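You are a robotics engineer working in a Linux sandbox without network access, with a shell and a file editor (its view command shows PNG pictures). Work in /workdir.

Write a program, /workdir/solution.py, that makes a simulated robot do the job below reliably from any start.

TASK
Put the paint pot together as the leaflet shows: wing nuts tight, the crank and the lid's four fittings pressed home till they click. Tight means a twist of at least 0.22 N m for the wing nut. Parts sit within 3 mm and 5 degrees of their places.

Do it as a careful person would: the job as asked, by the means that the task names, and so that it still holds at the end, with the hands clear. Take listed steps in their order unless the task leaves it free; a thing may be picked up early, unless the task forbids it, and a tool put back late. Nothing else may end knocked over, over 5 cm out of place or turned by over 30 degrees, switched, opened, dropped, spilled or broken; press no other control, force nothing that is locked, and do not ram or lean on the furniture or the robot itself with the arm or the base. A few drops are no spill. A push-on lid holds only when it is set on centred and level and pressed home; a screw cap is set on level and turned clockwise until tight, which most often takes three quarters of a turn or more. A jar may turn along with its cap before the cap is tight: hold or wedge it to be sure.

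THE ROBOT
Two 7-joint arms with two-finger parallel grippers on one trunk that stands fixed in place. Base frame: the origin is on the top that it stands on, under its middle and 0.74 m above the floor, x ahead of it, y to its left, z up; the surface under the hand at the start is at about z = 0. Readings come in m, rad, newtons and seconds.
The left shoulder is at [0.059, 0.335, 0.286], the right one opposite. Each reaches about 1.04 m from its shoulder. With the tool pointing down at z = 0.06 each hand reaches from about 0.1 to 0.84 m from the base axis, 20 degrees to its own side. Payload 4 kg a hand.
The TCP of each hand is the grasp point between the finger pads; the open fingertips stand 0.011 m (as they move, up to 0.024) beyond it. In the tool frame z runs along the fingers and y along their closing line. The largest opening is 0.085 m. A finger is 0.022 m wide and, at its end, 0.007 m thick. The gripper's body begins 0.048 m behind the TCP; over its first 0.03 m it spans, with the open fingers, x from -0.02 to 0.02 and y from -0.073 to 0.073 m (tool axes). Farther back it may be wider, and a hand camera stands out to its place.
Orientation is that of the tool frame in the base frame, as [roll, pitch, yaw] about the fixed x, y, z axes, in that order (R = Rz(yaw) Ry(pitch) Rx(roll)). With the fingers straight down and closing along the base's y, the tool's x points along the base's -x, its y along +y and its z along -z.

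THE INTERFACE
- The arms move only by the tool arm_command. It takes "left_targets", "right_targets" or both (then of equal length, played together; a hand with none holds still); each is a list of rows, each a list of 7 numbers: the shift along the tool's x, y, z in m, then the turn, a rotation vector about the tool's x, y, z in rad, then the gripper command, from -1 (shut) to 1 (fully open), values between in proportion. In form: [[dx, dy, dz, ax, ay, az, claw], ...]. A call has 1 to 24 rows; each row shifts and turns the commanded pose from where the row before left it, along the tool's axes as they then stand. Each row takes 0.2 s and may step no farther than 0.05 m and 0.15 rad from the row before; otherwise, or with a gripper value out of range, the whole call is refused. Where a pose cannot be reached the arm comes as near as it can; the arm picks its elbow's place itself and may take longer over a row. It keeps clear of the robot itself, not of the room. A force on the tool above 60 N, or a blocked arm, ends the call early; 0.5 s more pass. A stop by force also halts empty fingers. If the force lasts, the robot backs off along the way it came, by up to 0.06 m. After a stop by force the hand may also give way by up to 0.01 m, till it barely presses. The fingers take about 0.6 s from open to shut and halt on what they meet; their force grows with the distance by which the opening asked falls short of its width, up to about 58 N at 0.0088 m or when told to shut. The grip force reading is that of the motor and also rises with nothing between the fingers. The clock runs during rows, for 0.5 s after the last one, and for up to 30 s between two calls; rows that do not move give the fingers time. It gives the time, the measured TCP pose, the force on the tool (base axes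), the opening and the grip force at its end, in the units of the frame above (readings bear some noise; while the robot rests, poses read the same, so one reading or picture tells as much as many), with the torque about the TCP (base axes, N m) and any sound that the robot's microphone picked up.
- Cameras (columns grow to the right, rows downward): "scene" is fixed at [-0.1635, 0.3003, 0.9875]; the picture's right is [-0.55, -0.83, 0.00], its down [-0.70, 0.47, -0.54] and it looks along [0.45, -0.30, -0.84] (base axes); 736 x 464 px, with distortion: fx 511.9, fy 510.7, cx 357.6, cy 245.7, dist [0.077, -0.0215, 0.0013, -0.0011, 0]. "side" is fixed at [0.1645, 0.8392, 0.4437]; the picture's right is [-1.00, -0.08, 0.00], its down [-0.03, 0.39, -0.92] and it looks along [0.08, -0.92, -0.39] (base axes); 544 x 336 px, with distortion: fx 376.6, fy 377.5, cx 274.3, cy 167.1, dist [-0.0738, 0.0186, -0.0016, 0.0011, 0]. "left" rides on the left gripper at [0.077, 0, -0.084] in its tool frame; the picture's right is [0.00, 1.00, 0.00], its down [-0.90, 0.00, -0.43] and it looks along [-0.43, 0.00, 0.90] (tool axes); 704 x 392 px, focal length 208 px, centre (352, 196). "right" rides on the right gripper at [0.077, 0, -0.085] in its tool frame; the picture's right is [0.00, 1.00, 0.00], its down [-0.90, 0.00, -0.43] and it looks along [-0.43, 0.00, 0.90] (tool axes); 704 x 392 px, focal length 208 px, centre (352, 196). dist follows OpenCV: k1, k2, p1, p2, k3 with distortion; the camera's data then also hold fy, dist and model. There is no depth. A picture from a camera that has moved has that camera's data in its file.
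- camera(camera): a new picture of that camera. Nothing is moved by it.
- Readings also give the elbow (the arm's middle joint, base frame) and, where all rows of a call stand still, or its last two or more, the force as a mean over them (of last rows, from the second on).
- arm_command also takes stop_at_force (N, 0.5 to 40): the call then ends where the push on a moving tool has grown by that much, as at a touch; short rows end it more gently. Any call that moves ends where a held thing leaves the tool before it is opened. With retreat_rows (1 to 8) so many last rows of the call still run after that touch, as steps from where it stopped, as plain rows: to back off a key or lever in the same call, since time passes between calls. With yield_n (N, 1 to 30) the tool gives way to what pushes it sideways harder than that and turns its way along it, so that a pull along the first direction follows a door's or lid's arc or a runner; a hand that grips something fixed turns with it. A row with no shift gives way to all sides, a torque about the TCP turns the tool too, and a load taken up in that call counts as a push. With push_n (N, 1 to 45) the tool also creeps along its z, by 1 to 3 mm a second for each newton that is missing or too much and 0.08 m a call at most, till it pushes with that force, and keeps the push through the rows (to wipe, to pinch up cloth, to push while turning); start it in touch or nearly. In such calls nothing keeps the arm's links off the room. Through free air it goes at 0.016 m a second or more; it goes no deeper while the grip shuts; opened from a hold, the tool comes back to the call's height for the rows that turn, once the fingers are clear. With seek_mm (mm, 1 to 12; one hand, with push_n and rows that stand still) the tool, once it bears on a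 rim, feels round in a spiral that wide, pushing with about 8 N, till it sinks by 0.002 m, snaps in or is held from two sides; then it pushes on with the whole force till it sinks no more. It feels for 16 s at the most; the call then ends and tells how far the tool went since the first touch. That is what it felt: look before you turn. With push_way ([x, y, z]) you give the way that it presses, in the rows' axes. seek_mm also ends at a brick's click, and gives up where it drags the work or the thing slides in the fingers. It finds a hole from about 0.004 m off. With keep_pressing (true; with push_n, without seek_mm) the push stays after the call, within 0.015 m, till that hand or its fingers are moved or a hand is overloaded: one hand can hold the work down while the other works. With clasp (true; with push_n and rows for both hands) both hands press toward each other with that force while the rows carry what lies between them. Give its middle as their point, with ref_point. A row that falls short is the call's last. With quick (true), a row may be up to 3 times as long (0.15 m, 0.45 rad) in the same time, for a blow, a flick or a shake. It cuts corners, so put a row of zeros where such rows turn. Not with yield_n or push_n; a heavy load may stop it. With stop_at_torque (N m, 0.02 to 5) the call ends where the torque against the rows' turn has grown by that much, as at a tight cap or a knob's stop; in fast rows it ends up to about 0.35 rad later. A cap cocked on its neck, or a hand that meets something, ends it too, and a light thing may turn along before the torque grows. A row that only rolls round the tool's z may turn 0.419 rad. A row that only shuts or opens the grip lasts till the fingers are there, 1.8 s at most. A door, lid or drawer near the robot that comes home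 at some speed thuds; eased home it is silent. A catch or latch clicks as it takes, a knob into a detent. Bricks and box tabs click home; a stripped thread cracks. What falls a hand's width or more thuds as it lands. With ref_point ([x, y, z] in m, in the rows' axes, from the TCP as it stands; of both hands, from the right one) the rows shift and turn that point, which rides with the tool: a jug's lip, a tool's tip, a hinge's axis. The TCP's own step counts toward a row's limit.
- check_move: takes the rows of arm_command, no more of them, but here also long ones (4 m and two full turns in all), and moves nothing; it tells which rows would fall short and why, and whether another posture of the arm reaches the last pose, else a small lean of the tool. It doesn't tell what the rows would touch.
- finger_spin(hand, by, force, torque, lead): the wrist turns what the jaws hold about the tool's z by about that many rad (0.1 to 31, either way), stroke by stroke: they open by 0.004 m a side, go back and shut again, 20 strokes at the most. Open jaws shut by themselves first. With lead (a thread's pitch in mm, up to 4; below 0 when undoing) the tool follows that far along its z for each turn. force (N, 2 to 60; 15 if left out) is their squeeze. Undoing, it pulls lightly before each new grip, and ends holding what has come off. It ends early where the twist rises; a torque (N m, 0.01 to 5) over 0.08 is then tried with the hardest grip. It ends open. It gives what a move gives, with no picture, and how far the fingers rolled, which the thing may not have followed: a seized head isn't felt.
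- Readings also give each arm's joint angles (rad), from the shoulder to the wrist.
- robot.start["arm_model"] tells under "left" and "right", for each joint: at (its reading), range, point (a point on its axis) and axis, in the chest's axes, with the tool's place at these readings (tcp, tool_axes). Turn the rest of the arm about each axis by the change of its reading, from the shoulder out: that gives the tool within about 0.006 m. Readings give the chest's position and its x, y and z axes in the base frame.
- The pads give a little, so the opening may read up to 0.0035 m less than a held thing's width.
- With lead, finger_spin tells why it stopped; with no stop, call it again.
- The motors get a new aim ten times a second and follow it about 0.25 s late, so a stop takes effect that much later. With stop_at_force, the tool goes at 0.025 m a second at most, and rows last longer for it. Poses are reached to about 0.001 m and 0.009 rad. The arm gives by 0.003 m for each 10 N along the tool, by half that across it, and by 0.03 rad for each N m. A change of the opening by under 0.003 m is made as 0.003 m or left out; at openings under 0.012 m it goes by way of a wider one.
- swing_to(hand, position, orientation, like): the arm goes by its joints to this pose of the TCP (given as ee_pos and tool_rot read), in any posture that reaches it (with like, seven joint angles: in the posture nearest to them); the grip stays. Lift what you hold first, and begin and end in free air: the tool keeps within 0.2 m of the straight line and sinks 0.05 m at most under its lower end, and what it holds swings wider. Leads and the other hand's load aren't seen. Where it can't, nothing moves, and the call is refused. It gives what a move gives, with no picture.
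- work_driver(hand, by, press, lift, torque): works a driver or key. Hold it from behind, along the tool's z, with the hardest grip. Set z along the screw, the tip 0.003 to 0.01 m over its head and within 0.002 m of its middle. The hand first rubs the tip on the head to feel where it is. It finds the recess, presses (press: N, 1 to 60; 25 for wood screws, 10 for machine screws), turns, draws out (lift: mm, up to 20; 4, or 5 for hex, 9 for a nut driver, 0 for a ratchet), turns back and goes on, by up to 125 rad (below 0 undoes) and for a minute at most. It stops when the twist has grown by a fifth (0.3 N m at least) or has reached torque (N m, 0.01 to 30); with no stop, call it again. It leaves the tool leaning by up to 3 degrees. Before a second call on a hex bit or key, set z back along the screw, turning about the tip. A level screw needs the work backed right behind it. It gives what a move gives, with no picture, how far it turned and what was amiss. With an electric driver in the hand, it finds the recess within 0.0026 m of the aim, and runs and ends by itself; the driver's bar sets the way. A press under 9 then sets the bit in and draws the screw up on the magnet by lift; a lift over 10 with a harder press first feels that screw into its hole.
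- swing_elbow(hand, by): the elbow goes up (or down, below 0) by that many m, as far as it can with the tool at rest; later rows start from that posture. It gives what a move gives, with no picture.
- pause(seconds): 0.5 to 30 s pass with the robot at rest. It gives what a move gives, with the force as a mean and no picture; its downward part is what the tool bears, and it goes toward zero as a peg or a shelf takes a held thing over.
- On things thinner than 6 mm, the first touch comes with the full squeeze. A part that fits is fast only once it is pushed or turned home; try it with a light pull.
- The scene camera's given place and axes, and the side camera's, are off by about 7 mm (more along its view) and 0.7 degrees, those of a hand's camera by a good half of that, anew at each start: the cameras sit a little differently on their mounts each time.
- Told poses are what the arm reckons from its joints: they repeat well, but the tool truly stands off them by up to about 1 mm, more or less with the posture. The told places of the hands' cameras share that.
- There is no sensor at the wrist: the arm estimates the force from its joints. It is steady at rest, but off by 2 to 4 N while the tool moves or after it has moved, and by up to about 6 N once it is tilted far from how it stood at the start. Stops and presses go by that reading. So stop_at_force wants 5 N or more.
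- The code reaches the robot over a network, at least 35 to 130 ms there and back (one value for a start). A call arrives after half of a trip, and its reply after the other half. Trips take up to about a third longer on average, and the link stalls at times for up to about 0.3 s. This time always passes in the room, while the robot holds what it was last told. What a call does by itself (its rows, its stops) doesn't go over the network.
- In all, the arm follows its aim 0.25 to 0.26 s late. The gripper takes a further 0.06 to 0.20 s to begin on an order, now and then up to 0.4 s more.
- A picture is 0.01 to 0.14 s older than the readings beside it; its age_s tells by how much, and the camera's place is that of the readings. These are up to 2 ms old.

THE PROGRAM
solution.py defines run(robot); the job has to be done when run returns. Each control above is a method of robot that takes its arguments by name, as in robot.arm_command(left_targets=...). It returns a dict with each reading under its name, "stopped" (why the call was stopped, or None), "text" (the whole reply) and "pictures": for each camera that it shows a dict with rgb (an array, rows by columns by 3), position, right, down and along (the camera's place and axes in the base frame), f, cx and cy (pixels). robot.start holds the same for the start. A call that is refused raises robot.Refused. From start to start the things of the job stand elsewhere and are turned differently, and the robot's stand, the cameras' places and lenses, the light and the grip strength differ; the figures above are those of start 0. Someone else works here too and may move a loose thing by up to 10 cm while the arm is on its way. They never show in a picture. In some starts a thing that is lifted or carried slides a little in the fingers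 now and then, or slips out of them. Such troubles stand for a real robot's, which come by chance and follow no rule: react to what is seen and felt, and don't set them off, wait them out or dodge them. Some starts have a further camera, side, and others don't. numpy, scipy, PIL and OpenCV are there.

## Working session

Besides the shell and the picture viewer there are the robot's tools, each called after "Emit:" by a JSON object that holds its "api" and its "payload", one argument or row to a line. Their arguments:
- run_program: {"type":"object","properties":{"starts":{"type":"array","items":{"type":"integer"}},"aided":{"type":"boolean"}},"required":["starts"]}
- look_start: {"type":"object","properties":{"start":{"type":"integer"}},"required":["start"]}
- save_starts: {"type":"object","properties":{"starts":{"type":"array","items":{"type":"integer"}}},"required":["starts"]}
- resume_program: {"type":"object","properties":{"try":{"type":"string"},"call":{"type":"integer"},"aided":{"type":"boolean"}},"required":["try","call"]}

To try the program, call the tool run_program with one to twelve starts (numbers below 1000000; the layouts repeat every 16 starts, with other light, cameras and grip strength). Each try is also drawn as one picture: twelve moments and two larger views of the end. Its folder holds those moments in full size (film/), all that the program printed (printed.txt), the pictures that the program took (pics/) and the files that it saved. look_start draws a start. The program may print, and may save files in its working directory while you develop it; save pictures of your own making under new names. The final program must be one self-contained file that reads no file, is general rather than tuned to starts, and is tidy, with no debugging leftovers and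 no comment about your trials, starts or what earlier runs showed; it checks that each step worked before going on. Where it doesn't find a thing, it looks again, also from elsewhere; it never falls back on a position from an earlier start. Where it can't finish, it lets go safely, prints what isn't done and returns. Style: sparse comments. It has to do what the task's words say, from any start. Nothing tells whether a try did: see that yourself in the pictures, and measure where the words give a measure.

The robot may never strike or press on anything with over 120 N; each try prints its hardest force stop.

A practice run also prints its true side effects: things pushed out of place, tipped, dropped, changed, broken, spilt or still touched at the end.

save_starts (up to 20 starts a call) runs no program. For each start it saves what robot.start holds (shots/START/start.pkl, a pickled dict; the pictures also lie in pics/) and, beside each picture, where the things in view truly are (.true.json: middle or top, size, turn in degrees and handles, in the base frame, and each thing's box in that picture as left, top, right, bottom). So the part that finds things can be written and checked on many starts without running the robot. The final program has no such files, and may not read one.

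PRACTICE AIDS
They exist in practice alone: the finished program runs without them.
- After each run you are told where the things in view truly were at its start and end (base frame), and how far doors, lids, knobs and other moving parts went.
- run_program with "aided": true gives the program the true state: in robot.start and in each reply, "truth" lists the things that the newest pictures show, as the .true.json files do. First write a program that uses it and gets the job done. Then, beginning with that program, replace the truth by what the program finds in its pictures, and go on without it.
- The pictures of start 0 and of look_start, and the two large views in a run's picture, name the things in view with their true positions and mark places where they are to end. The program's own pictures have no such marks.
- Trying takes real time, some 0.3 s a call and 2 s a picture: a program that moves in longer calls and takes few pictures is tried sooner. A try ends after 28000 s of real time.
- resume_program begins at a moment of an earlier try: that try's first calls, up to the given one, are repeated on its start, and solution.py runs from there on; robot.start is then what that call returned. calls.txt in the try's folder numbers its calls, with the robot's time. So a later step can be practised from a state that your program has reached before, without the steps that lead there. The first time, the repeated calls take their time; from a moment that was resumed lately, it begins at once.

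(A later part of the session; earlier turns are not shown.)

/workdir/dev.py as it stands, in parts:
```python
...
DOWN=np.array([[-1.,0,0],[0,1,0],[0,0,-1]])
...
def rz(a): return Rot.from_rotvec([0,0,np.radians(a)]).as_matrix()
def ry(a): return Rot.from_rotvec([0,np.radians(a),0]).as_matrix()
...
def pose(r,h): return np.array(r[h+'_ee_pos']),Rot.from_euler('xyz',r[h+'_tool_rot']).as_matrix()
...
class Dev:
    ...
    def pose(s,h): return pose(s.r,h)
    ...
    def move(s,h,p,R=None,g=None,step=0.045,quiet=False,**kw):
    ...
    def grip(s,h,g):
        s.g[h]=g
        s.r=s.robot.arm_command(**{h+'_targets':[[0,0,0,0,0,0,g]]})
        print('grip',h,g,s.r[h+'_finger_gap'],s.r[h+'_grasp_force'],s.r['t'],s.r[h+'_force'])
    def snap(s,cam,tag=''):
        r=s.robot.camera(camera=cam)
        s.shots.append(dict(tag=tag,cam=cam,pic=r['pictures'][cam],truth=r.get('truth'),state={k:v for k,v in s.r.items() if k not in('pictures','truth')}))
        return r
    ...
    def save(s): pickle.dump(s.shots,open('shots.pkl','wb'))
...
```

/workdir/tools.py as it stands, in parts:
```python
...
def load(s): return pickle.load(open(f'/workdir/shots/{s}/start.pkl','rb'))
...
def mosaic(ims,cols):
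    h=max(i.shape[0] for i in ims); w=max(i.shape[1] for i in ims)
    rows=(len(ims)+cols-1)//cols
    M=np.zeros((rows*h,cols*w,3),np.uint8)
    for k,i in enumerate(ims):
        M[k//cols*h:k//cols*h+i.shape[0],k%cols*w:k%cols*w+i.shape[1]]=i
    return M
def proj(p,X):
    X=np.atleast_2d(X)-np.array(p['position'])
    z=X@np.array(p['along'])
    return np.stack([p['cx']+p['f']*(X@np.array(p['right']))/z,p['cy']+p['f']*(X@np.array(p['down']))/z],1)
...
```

View /workdir/tmp/a.png

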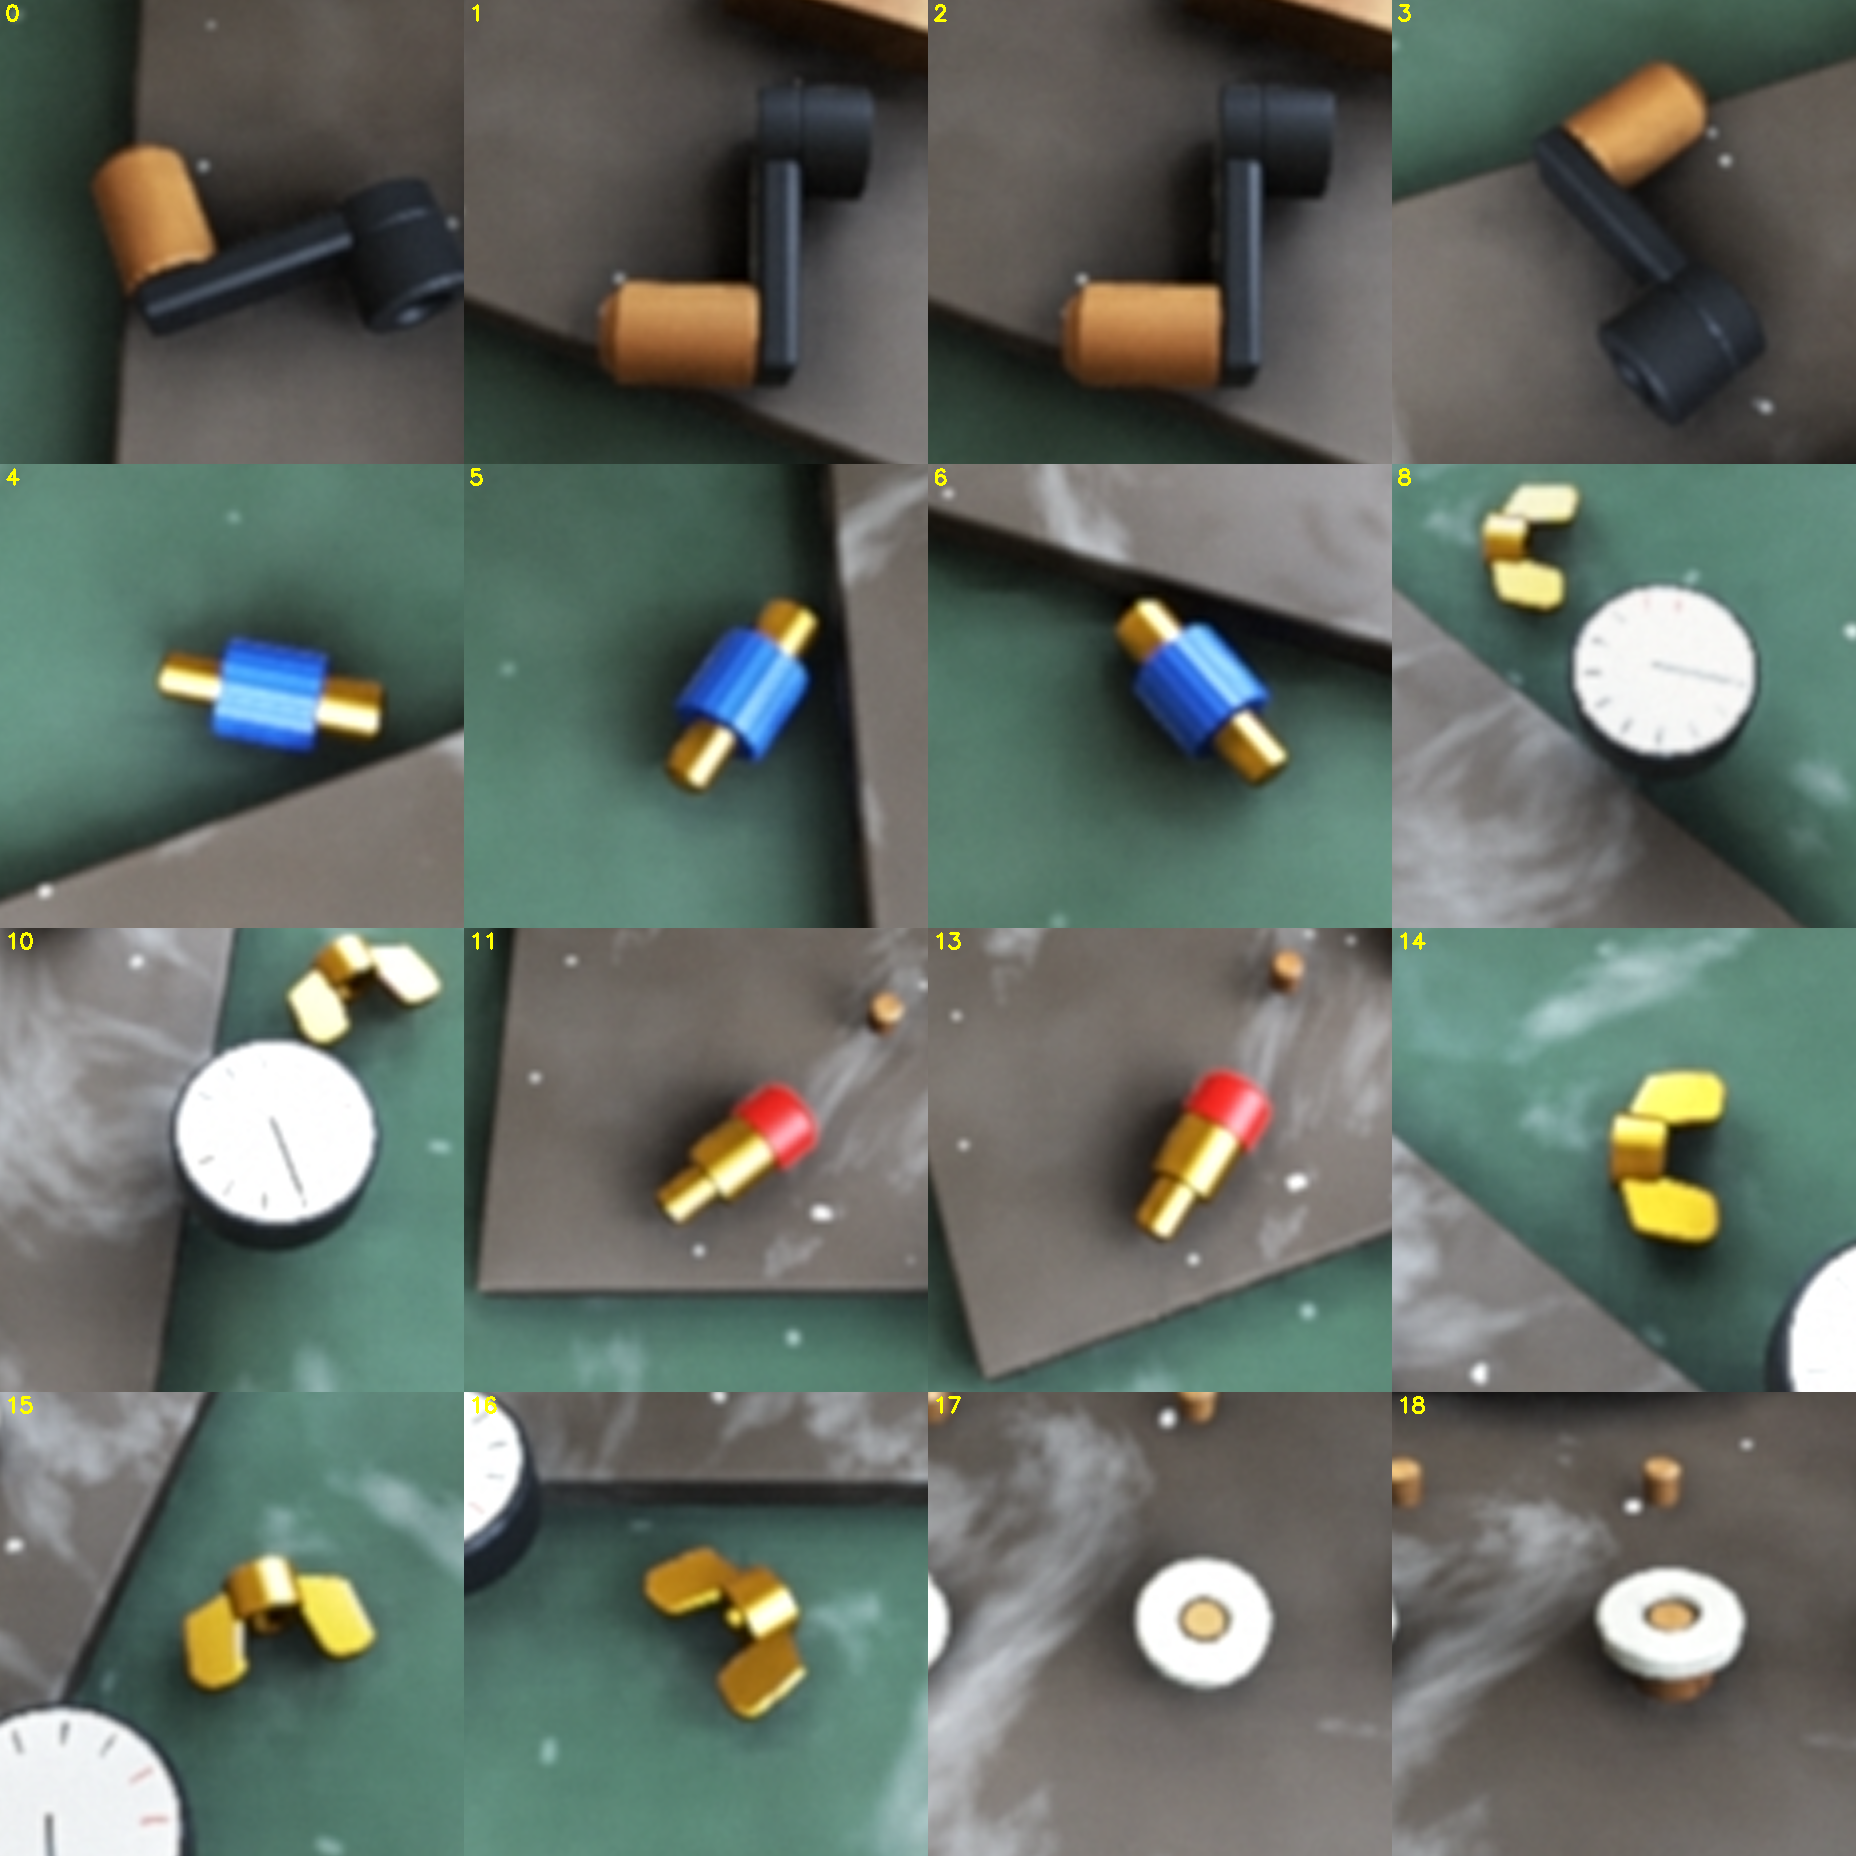

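View /workdir/tmp/b.png

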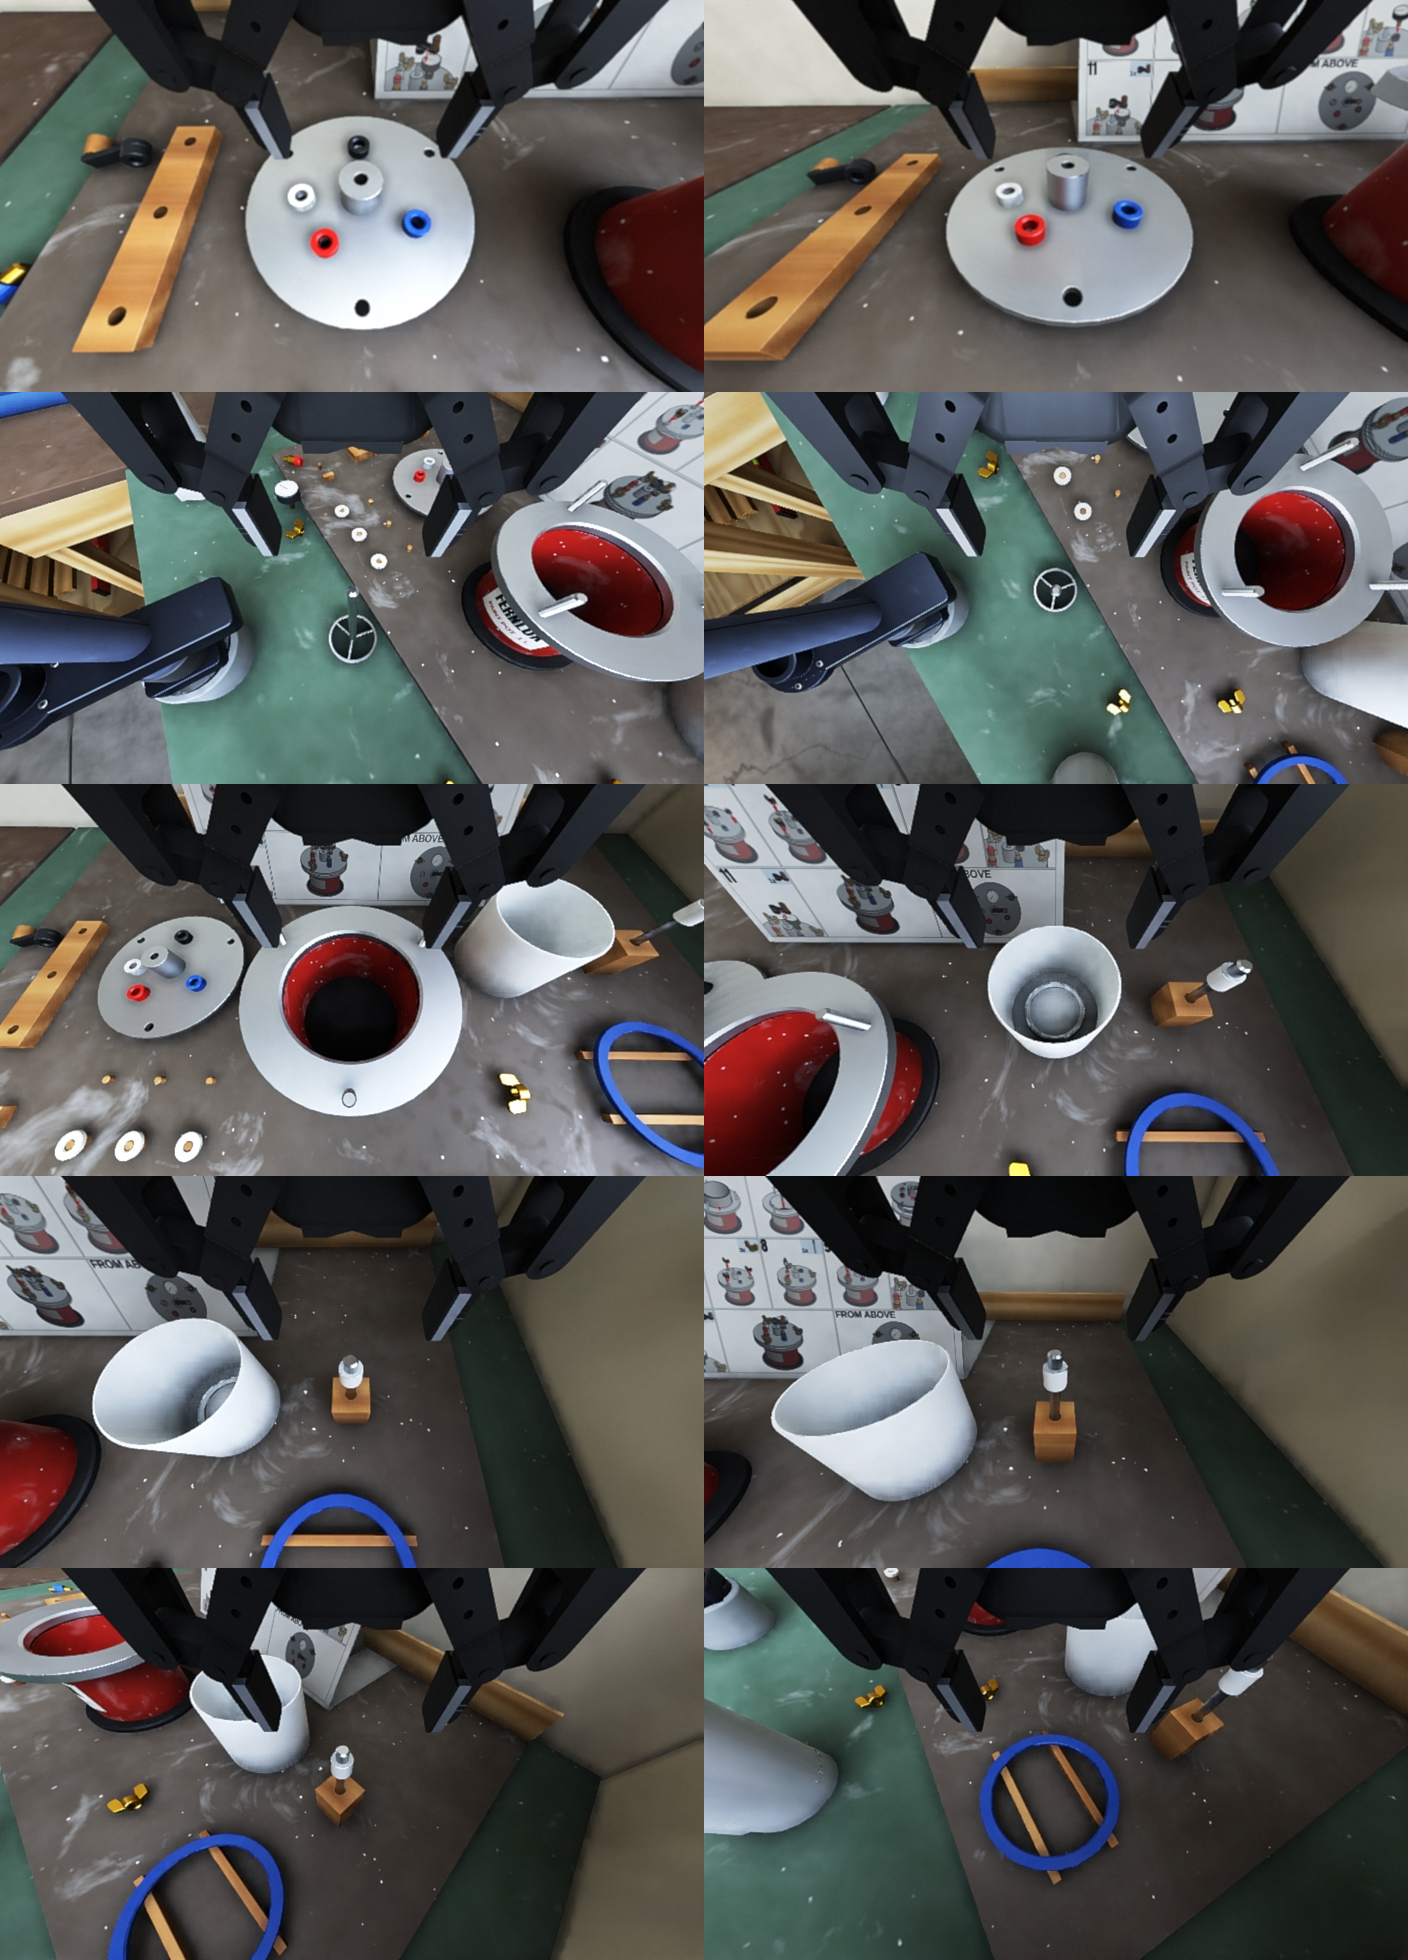

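```bash
cd /workdir; cat >> tools.py <<'E'
def projd(p,X):
    X=np.atleast_2d(X)-np.array(p['position'])
    z=X@np.array(p['along']); x=X@np.array(p['right'])/z; y=X@np.array(p['down'])/z
    if 'dist' in p:
        k1,k2,p1,p2,k3=p['dist']; r2=x*x+y*y; g=1+k1*r2+k2*r2*r2
        x,y=x*g+2*p1*x*y+p2*(r2+2*x*x), y*g+p1*(r2+2*y*y)+2*p2*x*y
    return np.stack([p['cx']+p['f']*x,p['cy']+p.get('fy',p['f'])*y],1)
def ortho(p,z,x0,x1,y0,y1,res):
    xs=np.arange(x1,x0,-res); ys=np.arange(y1,y0,-res)
    X,Y=np.meshgrid(xs,ys,indexing='ij')
    u=projd(p,np.stack([X.ravel(),Y.ravel(),np.full(X.size,z)],1)).reshape(*X.shape,2).astype(np.float32)
    return cv2.remap(np.ascontiguousarray(p['rgb'][:,:,::-1]),u[...,0],u[...,1],cv2.INTER_CUBIC)
def grid(im,x1,y1,res,step):
    for v in np.arange(-1,1.01,step):
        r=int(round((x1-v)/res)); c=int(round((y1-v)/res))
        if 0<=r<im.shape[0]: cv2.line(im,(0,r),(12,r),(0,255,255),1); cv2.putText(im,f'{v:.3g}' if abs(v)>1e-6 else '0',(14,r+4),0,0.4,(0,255,255),1)
        if 0<=c<im.shape[1]: cv2.line(im,(c,0),(c,12),(0,255,255),1); cv2.putText(im,f'{v:.3g}' if abs(v)>1e-6 else '0',(c-12,24),0,0.4,(0,255,255),1)
        for w in np.arange(-1,1.01,step):
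            cv2.circle(im,(int(round((y1-w)/res)),r),1,(0,255,255),-1)
    return im
def ray(p,u):
    x=(u[0]-p['cx'])/p['f']; y=(u[1]-p['cy'])/p.get('fy',p['f'])
    if 'dist' in p:
        x,y=cv2.undistortPoints(np.array([[u]],float),np.array([[p['f'],0,p['cx']],[0,p['fy'],p['cy']],[0,0,1]]),np.array(p['dist']))[0,0]
    d=np.array(p['along'])+x*np.array(p['right'])+y*np.array(p['down']); return d/np.linalg.norm(d)
def tri(obs):
    A=np.zeros((3,3));b=np.zeros(3)
    for p,u in obs:
        d=ray(p,u);M=np.eye(3)-np.outer(d,d);A+=M;b+=M@np.array(p['position'])
    return np.linalg.solve(A,b)
E
python3 -c "
from tools import *
ims=[]
for s,c in ((0,'scene'),(4,'scene')):
    p=load(s)['pictures'][c]
    ims.append(grid(ortho(p,0.006,-0.25,0.95,-0.9,0.6,0.0016),0.95,0.6,0.0016,0.1))
cv2.imwrite('tmp/a.png',mosaic(ims,2))
# pole
P={s:load(s)['pictures']['scene'] for s in range(12)}
def plane(p,a,b):
    n=np.cross(ray(p,a),ray(p,b)); n/=np.linalg.norm(n); return n,n@p['position']
pl=[plane(P[0],(462,360),(735,257)),plane(P[1],(1275-736,175),(1345-736,0)),plane(P[3],(940-736,748-464),(0,535-464)),plane(P[4],(537,215),(647,0)),plane(P[6],(462,637-464),(540,0))]
for z in (0.1,0.2,0.4,0.6,0.8):
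    A=np.array([n[:2] for n,d in pl]); b=np.array([d-n[2]*z for n,d in pl]); x=np.linalg.lstsq(A,b,rcond=None)[0]; print(z,x,A@x-b)
print('bracket front', tri([(P[0],(425,333)),(P[3],(981-736,730-464)),(P[4],(499,221))]))
print('bracket rear', tri([(P[0],(482,402)),(P[3],(900-736,780-464)),(P[6],(492,623-464)),(P[1],(1291-736,261))]))
"
```

```text
0.1 [0.01211762 0.02282092] [ 0.00580606 -0.01508592 -0.0095314  -0.00847758  0.00940915]
0.2 [-0.01479839  0.02067   ] [ 0.00502964 -0.0120358  -0.00761276 -0.00839397  0.00880041]
0.4 [-0.06863042  0.01636815] [ 0.00347679 -0.00593556 -0.00377547 -0.00822674  0.00758292]
0.6 [-0.12246245  0.01206631] [ 1.92395321e-03  1.64673306e-04  6.18183473e-05 -8.05950924e-03
  6.36543882e-03]
0.8 [-0.17629447  0.00776447] [ 0.00037111  0.00626491  0.00389911 -0.00789228  0.00514795]
bracket front [ 0.07347276 -0.00343437  0.12533582]
bracket rear [-0.07245823  0.00134334  0.11490671]
```

View /workdir/tmp/a.png

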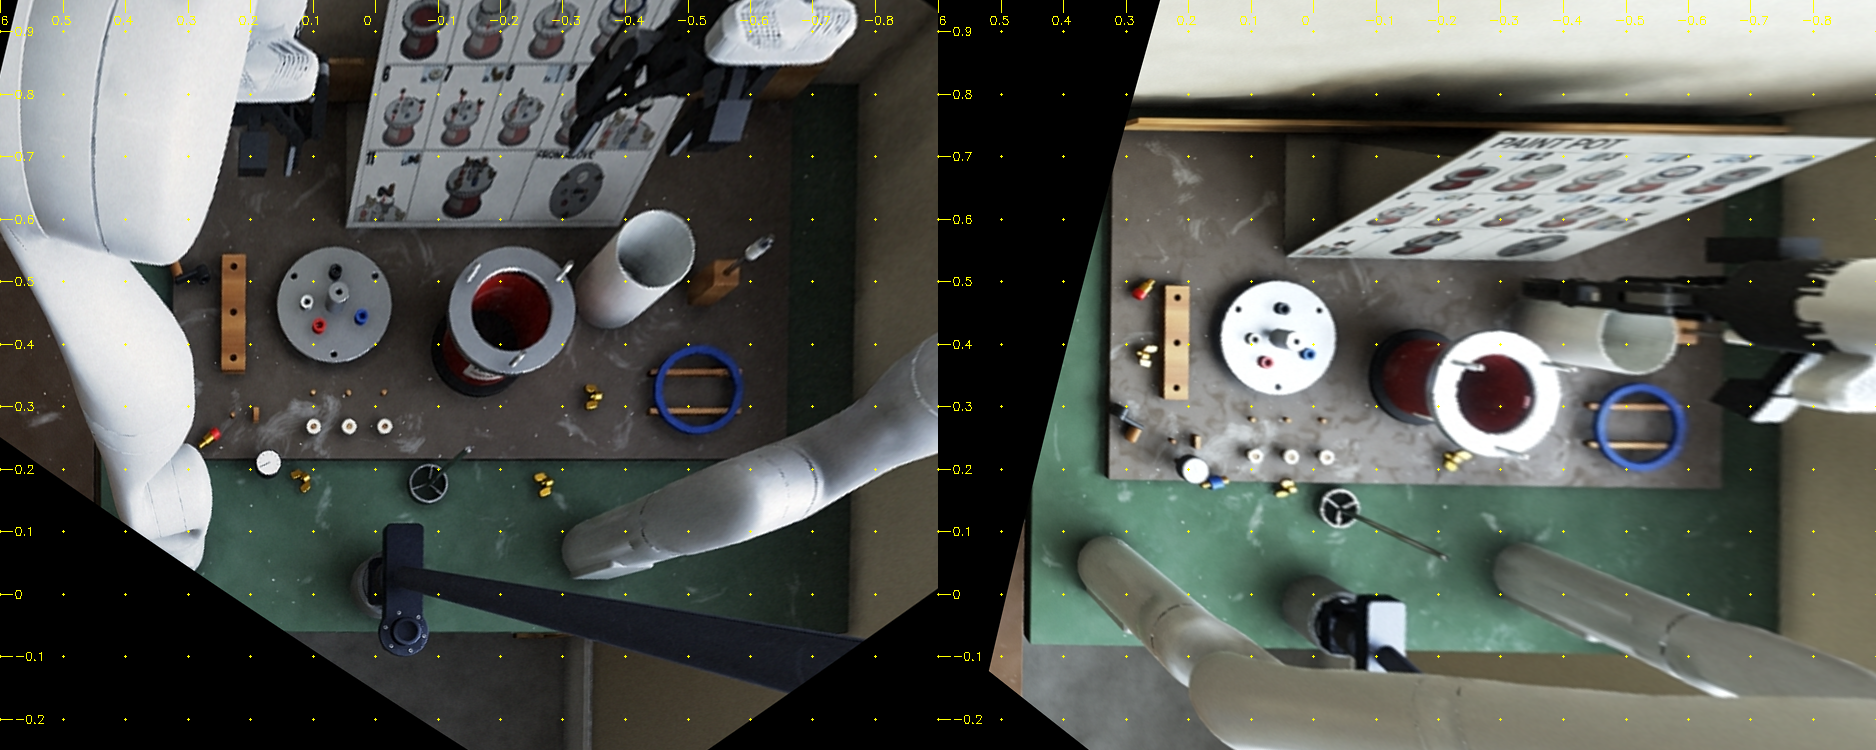

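```bash
cd /workdir; python3 -c "
from tools import *
from scipy.spatial.transform import Rotation as Rot
np.set_printoptions(precision=4,suppress=True,linewidth=200)
S=pickle.load(open('runs/004_start0/shots.pkl','rb'))
d=load(0)
for h in ('left','right'):
    m=d['arm_model'][h]
    def fk(q):
        R=np.eye(3);t=np.zeros(3);ax=[];pt=[]
        for i in range(7):
            a=np.array(m['axis'][i]);a/=np.linalg.norm(a);p=np.array(m['point'][i])
            ax.append(R@a);pt.append(R@p+t)
            Ri=Rot.from_rotvec(a*(q[i]-m['at'][i])).as_matrix()
            t=t+R@(p-Ri@p);R=R@Ri
        return R@np.array(m['tcp'])+t,R@np.array(m['tool_axes']).T,np.array(ax),np.array(pt)
    p,R,ax,pt=fk(np.zeros(7)); print(h,p,'\n',R,'\n',np.hstack([ax,pt]))
    e=[fk(np.array(s['state'][h+'_joint angles']))[0]+d['chest position']-s['state'][h+'_ee_pos'] for s in S]
    print(np.abs(e).max(0))
# camera mount across starts
for s in range(16):
    d=load(s); o=[]
    for h in ('left','right'):
        R=Rot.from_euler('xyz',d[h+'_tool_rot']).as_matrix(); p=d['pictures'][h]
        o+=[R.T@(p['position']-d[h+'_ee_pos']),R.T@p['along'],R.T@p['right']]
    print(s,*o)
"
```

```text
left [0.0599 0.3286 1.0446] 
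 [[-1.      0.0001 -0.0001]
 [-0.0001 -1.     -0.    ]
 [-0.0001 -0.      1.    ]] 
 [[ 0.      0.     -1.      0.06    0.33   -0.1283]
 [ 0.0001  1.      0.      0.06    0.3354  0.    ]
 [-0.0001  0.      1.      0.06    0.3418  0.2104]
 [-0.0001  1.     -0.      0.06    0.3354  0.4208]
 [-0.0001 -0.      1.      0.0599  0.329   0.6292]
 [-0.0001  1.     -0.      0.0599  0.3288  0.7351]
 [-0.0001 -0.      1.      0.0599  0.3287  0.9026]]
[0.0007 0.0008 0.0007]
right [ 0.06   -0.3287  1.0445] 
 [[-1.     -0.0002  0.0002]
 [ 0.0002 -1.     -0.    ]
 [ 0.0001 -0.      1.    ]] 
 [[ 0.      0.      1.      0.06   -0.33   -0.1283]
 [ 0.      1.      0.      0.06   -0.3353  0.    ]
 [-0.0001 -0.     -1.      0.06   -0.3418  0.2104]
 [ 0.0001  1.     -0.      0.0601 -0.3354  0.4208]
 [-0.0002 -0.     -1.      0.06   -0.329   0.6291]
 [ 0.0002  1.     -0.      0.06   -0.3288  0.735 ]
 [-0.0002  0.     -1.      0.0601 -0.3287  0.9025]]
[0.0006 0.0012 0.0005]
0 [ 0.0773  0.0002 -0.0852] [-0.4304 -0.0006  0.9027] [0.0006 1.     0.001 ] [ 0.0763  0.0005 -0.0845] [-0.4303 -0.      0.9026] [0.0001 1.     0.0002]
1 [ 0.0769 -0.0002 -0.0856] [-0.4301 -0.0012  0.9027] [-0.0009  1.      0.0008] [ 0.0775  0.0005 -0.0841] [-0.431   0.0001  0.9023] [-0.0007  1.     -0.0004]
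2 [ 0.0772  0.0001 -0.0852] [-0.4314  0.0002  0.9022] [-0.0001  1.     -0.0003] [ 0.0769  0.0005 -0.0842] [-0.4312  0.0014  0.9023] [-0.0014  1.     -0.0021]
3 [ 0.0766  0.0002 -0.0854] [-0.4291 -0.002   0.9032] [-0.001   1.      0.0017] [ 0.0764  0.0007 -0.084 ] [-0.4304 -0.0012  0.9026] [-0.002   1.      0.0003]
4 [ 0.0768 -0.     -0.0852] [-0.4306 -0.0015  0.9026] [-0.0023  1.      0.0006] [ 0.0775  0.0004 -0.0844] [-0.4308 -0.0016  0.9025] [-0.001   1.      0.0012]
5 [ 0.0768 -0.     -0.0849] [-0.4305 -0.0017  0.9025] [0.0004 1.     0.0021] [ 0.0776  0.0003 -0.0842] [-0.4298 -0.0021  0.9029] [-0.0002  1.      0.0023]
6 [ 0.0767  0.     -0.0853] [-0.4302 -0.0002  0.9027] [0.0004 1.     0.0004] [ 0.0774 -0.0008 -0.0845] [-0.4304  0.0003  0.9027] [ 0.0007  1.     -0.    ]
7 [ 0.0773  0.0002 -0.0852] [-0.4312  0.0003  0.9022] [0.001  1.     0.0001] [ 0.0773  0.0005 -0.0846] [-0.4312  0.      0.9023] [0.0004 1.     0.0001]
8 [ 0.0772  0.0001 -0.0851] [-0.4302  0.0007  0.9027] [ 0.0009  1.     -0.0004] [ 0.0767  0.0006 -0.0846] [-0.4308  0.0014  0.9024] [-0.      1.     -0.0015]
9 [ 0.0771 -0.0002 -0.0856] [-0.4316  0.001   0.902 ] [-0.0006  1.     -0.0015] [ 0.0767  0.001  -0.0843] [-0.4312  0.001   0.9023] [-0.0003  1.     -0.0013]
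10 [ 0.0767  0.     -0.0856] [-0.4306  0.0008  0.9026] [ 0.001   1.     -0.0004] [ 0.0769  0.0008 -0.0841] [-0.4311  0.0015  0.9024] [ 0.0005  1.     -0.0015]
11 [ 0.0767  0.0003 -0.0854] [-0.4292  0.0001  0.9033] [-0.0014  1.     -0.0008] [ 0.0761 -0.     -0.0844] [-0.4297  0.0006  0.903 ] [-0.0011  1.     -0.0011]
12 [ 0.0769 -0.0001 -0.085 ] [-0.4311  0.0022  0.9023] [-0.0012  1.     -0.003 ] [ 0.0776  0.0001 -0.0844] [-0.4306  0.0028  0.9025] [ 0.0002  1.     -0.0029]
13 [ 0.0768 -0.0002 -0.0852] [-0.4309  0.0013  0.9024] [ 0.0012  1.     -0.0008] [ 0.0765  0.0004 -0.0843] [-0.4313  0.0013  0.9022] [ 0.001   1.     -0.0009]
14 [ 0.0766  0.0002 -0.0851] [-0.4309 -0.0011  0.9024] [-0.0006  1.      0.001 ] [ 0.0765  0.0005 -0.0845] [-0.4308 -0.0011  0.9025] [-0.      1.      0.0014]
15 [ 0.0767 -0.0001 -0.0851] [-0.4294  0.0006  0.9031] [-0.      1.     -0.0006] [ 0.0768  0.0008 -0.0844] [-0.4297 -0.0001  0.903 ] [0.0004 1.     0.0002]
```

```bash
cd /workdir; python3 -c "
from tools import *
from scipy.spatial.transform import Rotation as Rot
np.set_printoptions(precision=4,suppress=True,linewidth=200)
S=pickle.load(open('runs/004_start0/shots.pkl','rb'))
for s in S[::2]:
    h=s['cam'];d=s['state'];p=s['pic']
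    R=Rot.from_euler('xyz',d[h+'_tool_rot']).as_matrix()
    print(h,R.T@(p['position']-d[h+'_ee_pos']),R.T@p['along'],R.T@p['right'],p['age_s'],(p['position']-d[h+'_ee_pos']-R@[0.0769,0,-0.0852 if h=='left' else -0.0844])*1000)
"
```

```text
left [ 0.0771  0.0002 -0.0852] [-0.4294 -0.001   0.9031] [0.0005 1.     0.0014] 0.107 [-0.2003  0.1582  0.0001]
left [ 0.077  -0.0001 -0.0853] [-0.4308  0.0004  0.9024] [ 0.0005  1.     -0.0002] 0.101 [-0.1077  0.0977  0.1316]
left [ 0.0767  0.0005 -0.0856] [-0.4281  0.0005  0.9038] [0.0014 1.0001 0.0003] 0.112 [-0.4001  0.3996  0.4237]
left [ 0.0769 -0.0001 -0.0853] [-0.4309  0.0005  0.9025] [0.0018 1.     0.0003] 0.113 [-0.0632  0.0245  0.0545]
left [ 0.0768 -0.     -0.0855] [-0.4306 -0.0004  0.9025] [0.0012 1.     0.0009] 0.103 [-0.1291 -0.0699  0.3019]
left [ 0.0768 -0.0002 -0.0852] [-0.4299 -0.0007  0.9028] [-0.0006  1.      0.0003] 0.116 [-0.1584 -0.0992  0.042 ]
left [ 0.0768 -0.0001 -0.0855] [-0.4297  0.      0.903 ] [0.0011 1.     0.0006] 0.112 [ 0.0536 -0.0663  0.2932]
left [ 0.0768 -0.0003 -0.0853] [-0.4311  0.001   0.9023] [ 0.0007  1.     -0.0007] 0.115 [-0.3143  0.1852  0.1084]
left [ 0.0771 -0.0001 -0.085 ] [-0.4313  0.0012  0.9022] [-0.0002  1.     -0.0015] 0.093 [-0.1693 -0.1008 -0.1523]
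left [ 0.0766  0.0001 -0.0853] [-0.4285 -0.0008  0.9035] [0.0007 1.     0.0013] 0.102 [0.2531 0.1154 0.1817]
left [ 0.0769  0.0004 -0.0852] [-0.4316 -0.0005  0.9021] [0.0016 1.     0.0013] 0.102 [ 0.4066  0.0947 -0.0002]
left [ 0.0769 -0.0001 -0.0852] [-0.4293 -0.0009  0.9032] [0.0011 1.     0.0014] 0.095 [-0.0136 -0.1256  0.0473]
left [ 0.0769 -0.0002 -0.0853] [-0.4305  0.001   0.9026] [ 0.0018  1.     -0.0002] 0.115 [-0.1881 -0.0451  0.1511]
left [ 0.0766  0.0003 -0.0854] [-0.4309  0.0002  0.9023] [0.0008 1.     0.0002] 0.118 [ 0.25   -0.2413  0.298 ]
right [ 0.076   0.0003 -0.0847] [-0.4304 -0.0001  0.9026] [0.0016 1.     0.001 ] 0.103 [ 0.2004  0.9944 -0.1451]
right [ 0.0765 -0.0008 -0.0845] [-0.4294  0.0008  0.9031] [0.0018 1.     0.    ] 0.094 [ 0.465   0.7743 -0.0482]
right [ 0.077  -0.0007 -0.0845] [-0.4304  0.0013  0.9027] [ 0.0002  1.     -0.0014] 0.094 [0.0198 0.6815 0.0879]
right [ 0.0763 -0.0002 -0.0843] [-0.4297 -0.0001  0.903 ] [0.0011 1.0001 0.0006] 0.103 [ 0.4312  0.4127 -0.146 ]
right [ 0.0765  0.0005 -0.0844] [-0.4302 -0.0001  0.9028] [0.0016 1.     0.0008] 0.093 [0.4    0.5031 0.    ]
right [ 0.0762  0.0007 -0.0845] [-0.4289 -0.0009  0.9034] [0.0012 1.     0.0016] 0.105 [0.6686 0.7116 0.054 ]
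right [ 0.0762  0.0001 -0.0844] [-0.4288 -0.0001  0.9035] [0.0001 1.     0.0002] 0.096 [0.4277 0.6162 0.0942]
right [ 0.0761 -0.     -0.0843] [-0.4289  0.0005  0.9033] [ 0.0005  1.     -0.0004] 0.117 [ 0.4132  0.7231 -0.1032]
right [ 0.0765  0.0003 -0.0846] [-0.4297  0.0007  0.903 ] [ 0.0013  1.     -0.0003] 0.1 [0.3688 0.3117 0.1541]
```

```bash
cd /workdir; cat >> dev.py <<'E'

def Rz(a):
    a=np.asarray(a,float); c,s=np.cos(a),np.sin(a); o,z=np.ones_like(a),np.zeros_like(a)
    return np.stack([c,-s,z,s,c,z,z,z,o],-1).reshape(a.shape+(3,3))
def Ry(a):
    a=np.asarray(a,float); c,s=np.cos(a),np.sin(a); o,z=np.ones_like(a),np.zeros_like(a)
    return np.stack([c,z,s,z,o,z,-s,z,c],-1).reshape(a.shape+(3,3))
L1,L2,L3=0.4208,0.3143,0.3095
SIGN={'left':np.array([-1,1,1,1,1,1,1.]),'right':np.array([1,1,-1,1,-1,1,-1.])}
SH={'left':np.array([0.06,0.33,0.2859]),'right':np.array([0.06,-0.33,0.2859])}
R0=np.diag([-1.,-1,1])
def ik(h,p,R,sw,flip):
    w=np.array(p)-L3*R[:,2]-SH[h]; D=np.linalg.norm(w); n=w/D
    a=(L1**2-L2**2+D*D)/(2*D); r=np.sqrt(max(L1**2-a*a,0))
    u=np.array([0,0,1.])-n*n[2]; u/=np.linalg.norm(u); v=np.cross(n,u)
    e=a*n+r*(np.cos(sw)*u+np.sin(sw)*v)
    q1=np.arctan2(e[1],e[0]); q2=np.arccos(e[2]/L1)
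    if q2<0.5 and abs((q1-np.arctan2(w[1],w[0])+np.pi)%(2*np.pi)-np.pi)>1.8: q1-=np.pi*np.sign(q1); q2=-q2
    A=Rz(q1)@Ry(q2); f=A.T@(w-e)/L2
    q3=np.arctan2(f[1],f[0]); q4=np.arccos(f[2])
    B=(A@Rz(q3)@Ry(q4)).T@R@R0.T
    s=-1 if flip else 1
    q5=np.arctan2(s*B[1,2],s*B[0,2]); q6=s*np.arccos(B[2,2]); q7=np.arctan2(s*B[2,1],-s*B[2,0])
    return np.array([q1,q2,q3,q4,q5,q6,q7])*SIGN[h]
def swivel(r,h):
    p,R=pose(r,h); w=p-L3*R[:,2]-SH[h]; n=w/np.linalg.norm(w)
    u=np.array([0,0,1.])-n*n[2]; u/=np.linalg.norm(u); v=np.cross(n,u); e=np.array(r[h+'_elbow'])-SH[h]
    return np.arctan2(e@v,e@u)
def swing(s,h,p,R,sw=0,flip=0):
    q=ik(h,p,R,np.radians(sw),flip); t=s.r['t']; q0=np.array(s.r[h+'_joint angles'])
    try: s.r=s.robot.swing_to(hand=h,position=list(map(float,p)),orientation=list(Rot.from_matrix(R).as_euler('xyz')),like=list(q))
    except s.robot.Refused as e: print('REFUSED',h,p,q,e); return False
    p1,R1=s.pose(h)
    print('swing',h,'want',q,'got',np.array(s.r[h+'_joint angles']),'dt %.1f'%(s.r['t']-t),'dq %.2f'%np.abs(q-q0).max(),'err',np.round((p1-p)*1000,1),s.r['stopped'])
    return True
Dev.swing=swing
E
cat > solution.py <<'E'
import sys,time; sys.path.insert(0,'/workdir')
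from dev import *
def run(robot):
    d=Dev(robot); t0=time.time()
    def sw(h): print('   swivel %.0f'%np.degrees(swivel(d.r,h)),np.array(d.r[h+'_joint angles']))
    d.swing('right',(0.35,-0.35,0.3),rz(-90)@DOWN,0)
    print(d.r['text'])
    d.swing('left',(0.35,0.25,0.3),rz(90)@DOWN,0)
    d.swing('left',(0.35,0.25,0.3),rz(90)@DOWN,-40); sw('left')
    d.move('left',(0.35,0.25,0.15)); sw('left')
    d.move('left',(0.35,0.25,0.3)); sw('left')
    d.move('left',(0.35,0.0,0.3)); sw('left')
    d.move('left',(0.35,0.25,0.3)); sw('left')
    d.move('left',(0.35,0.25,0.3),rz(180)@DOWN); sw('left')
    d.move('left',(0.35,0.25,0.3),rz(90)@DOWN); sw('left')
    d.swing('left',(0.35,0.25,0.3),rz(-50)@DOWN,0); sw('left')
    d.swing('left',(0.35,0.25,0.3),rz(20)@DOWN,0); sw('left')
    d.swing('left',(0.35,0.15,0.25),rz(90)@ry(45)@DOWN,0); sw('left')
    d.swing('left',(0.35,0.15,0.25),rz(90)@ry(-45)@DOWN,0); sw('left')
    print('real',time.time()-t0)
    # handover proximity
    Rl=np.array([[0,0,-1.],[1,0,0],[0,-1,0]]).T   # x down, y +x, z -y
    print(np.linalg.det(Rl))
    d.swing('left',(0.40,0.08,0.28),Rl,0,1) or d.swing('left',(0.40,0.08,0.28),Rl,0,0)
    d.grip('left',-0.1); d.grip('right',-0.7)
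    d.swing('right',(0.40,-0.1,0.4),rz(0)@DOWN,0)
    d.move('right',(0.40,0.08,0.4),DOWN)
    d.snap('left');d.snap('right')
    print(robot.check_move(right_targets=[[0,0,0.01,0,0,0,-0.7]]*12)['text'])
    d.move('right',(0.40,0.08,0.31),DOWN,step=0.01)
    d.snap('left');d.snap('right')
    d.move('right',(0.40,0.08,0.285),DOWN,step=0.005)
    d.snap('left');d.snap('right');d.snap('side')
    d.move('right',(0.40,0.08,0.4),DOWN)
    print('real',time.time()-t0)
    d.save()
E
```

```text
(no output)
```

Emit:
{"api": "run_program", "payload": {
  "starts": [0]
}}

```text
start 0: the program ran to its end; ended at 86 s after 29 calls; force stops 0; side effects: none; picture: runs/005_start0/film.png
truly, at the start (base frame, m): pot liner middle [0.455, -0.345, 0.061], turned -90.0 degrees; paint stirrer middle [0.161, -0.068, 0.077], turned -130.0 degrees; lid gasket middle [0.3, -0.475, 0.025], turned -90.0 degrees; pot lid middle [0.43, 0.085, 0.04], turned -90.0 degrees; nylon washer middle [0.245, 0.005, 0.023], turned -90.0 degrees; nylon washer middle [0.245, 0.06, 0.023], turned -90.0 degrees; nylon washer middle [0.245, 0.115, 0.023], turned -90.0 degrees; wing nut middle [0.292, -0.316, 0.02], turned -177.0 degrees; wing nut middle [0.161, -0.249, 0.008], turned -161.0 degrees; wing nut middle [0.168, 0.13, 0.008], turned -146.0 degrees; pressure gauge middle [0.183, 0.186, 0.02], turned -109.0 degrees; relief valve middle [0.227, 0.278, 0.02], turned 128.0 degrees; air coupler middle [0.365, 0.355, 0.009], turned 57.0 degrees; pickup tube middle [0.455, -0.485, 0.072], turned -90.0 degrees; stirrer crank middle [0.485, 0.308, 0.021], turned 110.0 degrees; paint pot middle [0.37, -0.145, 0.078], turned -90.0 degrees
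truly, at the end (base frame, m): pot liner middle [0.455, -0.345, 0.061], turned -90.0 degrees; paint stirrer middle [0.161, -0.068, 0.077], turned -130.0 degrees; lid gasket middle [0.3, -0.475, 0.025], turned -90.0 degrees; pot lid middle [0.43, 0.085, 0.04], turned -90.0 degrees; nylon washer middle [0.245, 0.005, 0.023], turned -90.0 degrees; nylon washer middle [0.245, 0.06, 0.023], turned -90.0 degrees; nylon washer middle [0.245, 0.115, 0.023], turned -90.0 degrees; wing nut middle [0.292, -0.316, 0.02], turned -177.0 degrees; wing nut middle [0.161, -0.249, 0.008], turned -161.0 degrees; wing nut middle [0.168, 0.13, 0.008], turned -146.0 degrees; pressure gauge middle [0.183, 0.186, 0.02], turned -109.0 degrees; relief valve middle [0.227, 0.278, 0.02], turned 128.0 degrees; air coupler middle [0.365, 0.355, 0.009], turned 57.0 degrees; pickup tube middle [0.455, -0.485, 0.072], turned -90.0 degrees; stirrer crank middle [0.485, 0.308, 0.021], turned 110.0 degrees; paint pot middle [0.37, -0.145, 0.078], turned -90.0 degrees
.969  0.449 -1.7    1.854  0.454  1.375  0.731]
left at [0.3497 0.2509 0.3004] err [-0.3  0.9  0.4] [-0.03 -0.34  0.11] None 23.5 F [-0.1, 0.6, -0.6] gap 0.0853
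   swivel -6 [-0.946  0.084 -1.269  1.859  0.086  1.255 -0.351]
left at [0.3493 0.2494 0.3001] err [-0.7 -0.6  0.1] [-0.17 -0.03  0.1 ] None 26.4 F [-0.3, 0.8, -0.4] gap 0.0853
   swivel -35 [-0.993  0.426 -1.695  1.854  0.429  1.363  0.763]
swing left want [ 0.2692  0.0046  0.      1.8806 -0.      1.2564 -2.5381] got [-0.007  0.014 -0.274  1.871  0.005  1.258 -2.538] dt 10.2 dq 3.30 err [0.1 0.5 0.1] None
   swivel -1 [-0.007  0.014 -0.274  1.871  0.005  1.258 -2.538]
swing left want [ 0.2692  0.0046  0.      1.8806 -0.      1.2564  2.5234] got [-0.023  0.012 -0.291  1.874  0.005  1.255  2.525] dt 15.3 dq 5.06 err [-0.1  0.1 -0.1] None
   swivel -1 [-0.023  0.012 -0.291  1.874  0.005  1.255  2.525]
swing left want [-0.1332  0.1884 -0.      2.2052 -0.9056  1.099   2.2832] got [-0.18   0.188 -0.049  2.206 -0.897  1.091  2.279] dt 3.3 dq 0.91 err [ 0.   0.3 -0.2] None
   swivel -2 [-0.18   0.188 -0.049  2.206 -0.897  1.091  2.279]
swing left want [0.9421 0.5751 0.     1.5678 0.4311 1.669  0.5199] got [ 0.93   0.578 -0.014  1.564  0.436  1.674  0.518] dt 5.9 dq 1.76 err [ 0.1 -0.3 -0.4] None
   swivel -2 [ 0.93   0.578 -0.014  1.564  0.436  1.674  0.518]
real 61.19127893447876
1.0
swing left want [-0.1732  0.7644  0.      2.2048  1.7415 -1.6004  2.9717] got [-0.175  0.763  0.002  2.206  1.744 -1.6    2.969] dt 10.1 dq 3.27 err [ 0.1  0.1 -0.3] None
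grip left -0.1 0.0388 0.0 72.4 [0.5, 1.7, -2.1]
grip right -0.7 0.0124 0.0 73.9 [1.8, -0.7, 1.4]
swing right want [ 0.5948  0.2314 -0.      1.2948  0.      1.6154  2.5468] got [ 0.539  0.236 -0.075  1.29   0.021  1.62   2.532] dt 3.4 dq 0.90 err [-0.3  0.5  0. ] None
right at [0.4011 0.0792 0.4014] err [ 1.1 -0.8  1.4] [-0.02  0.11 -0.02] None 79.4 F [0.7, -1.9, -0.4] gap 0.0124
every row is in reach
right at [0.3998 0.0804 0.3102] err [-0.2  0.4  0.2] [-0.02  0.11 -0.02] None 82.1 F [2.5, -0.8, 1.6] gap 0.0124
right at [0.3999 0.0802 0.2852] err [-0.1  0.2  0.2] [ 0.38 -0.17 -0.03] None 84.7 F [1.6, -1.5, 1.9] gap 0.0124
right at [0.3993 0.08   0.3996] err [-0.7  0.  -0.4] [-0.09  0.11 -0.02] None 86.0 F [2.0, -1.1, 0.3] gap 0.0124
real 97.34966897964478
```

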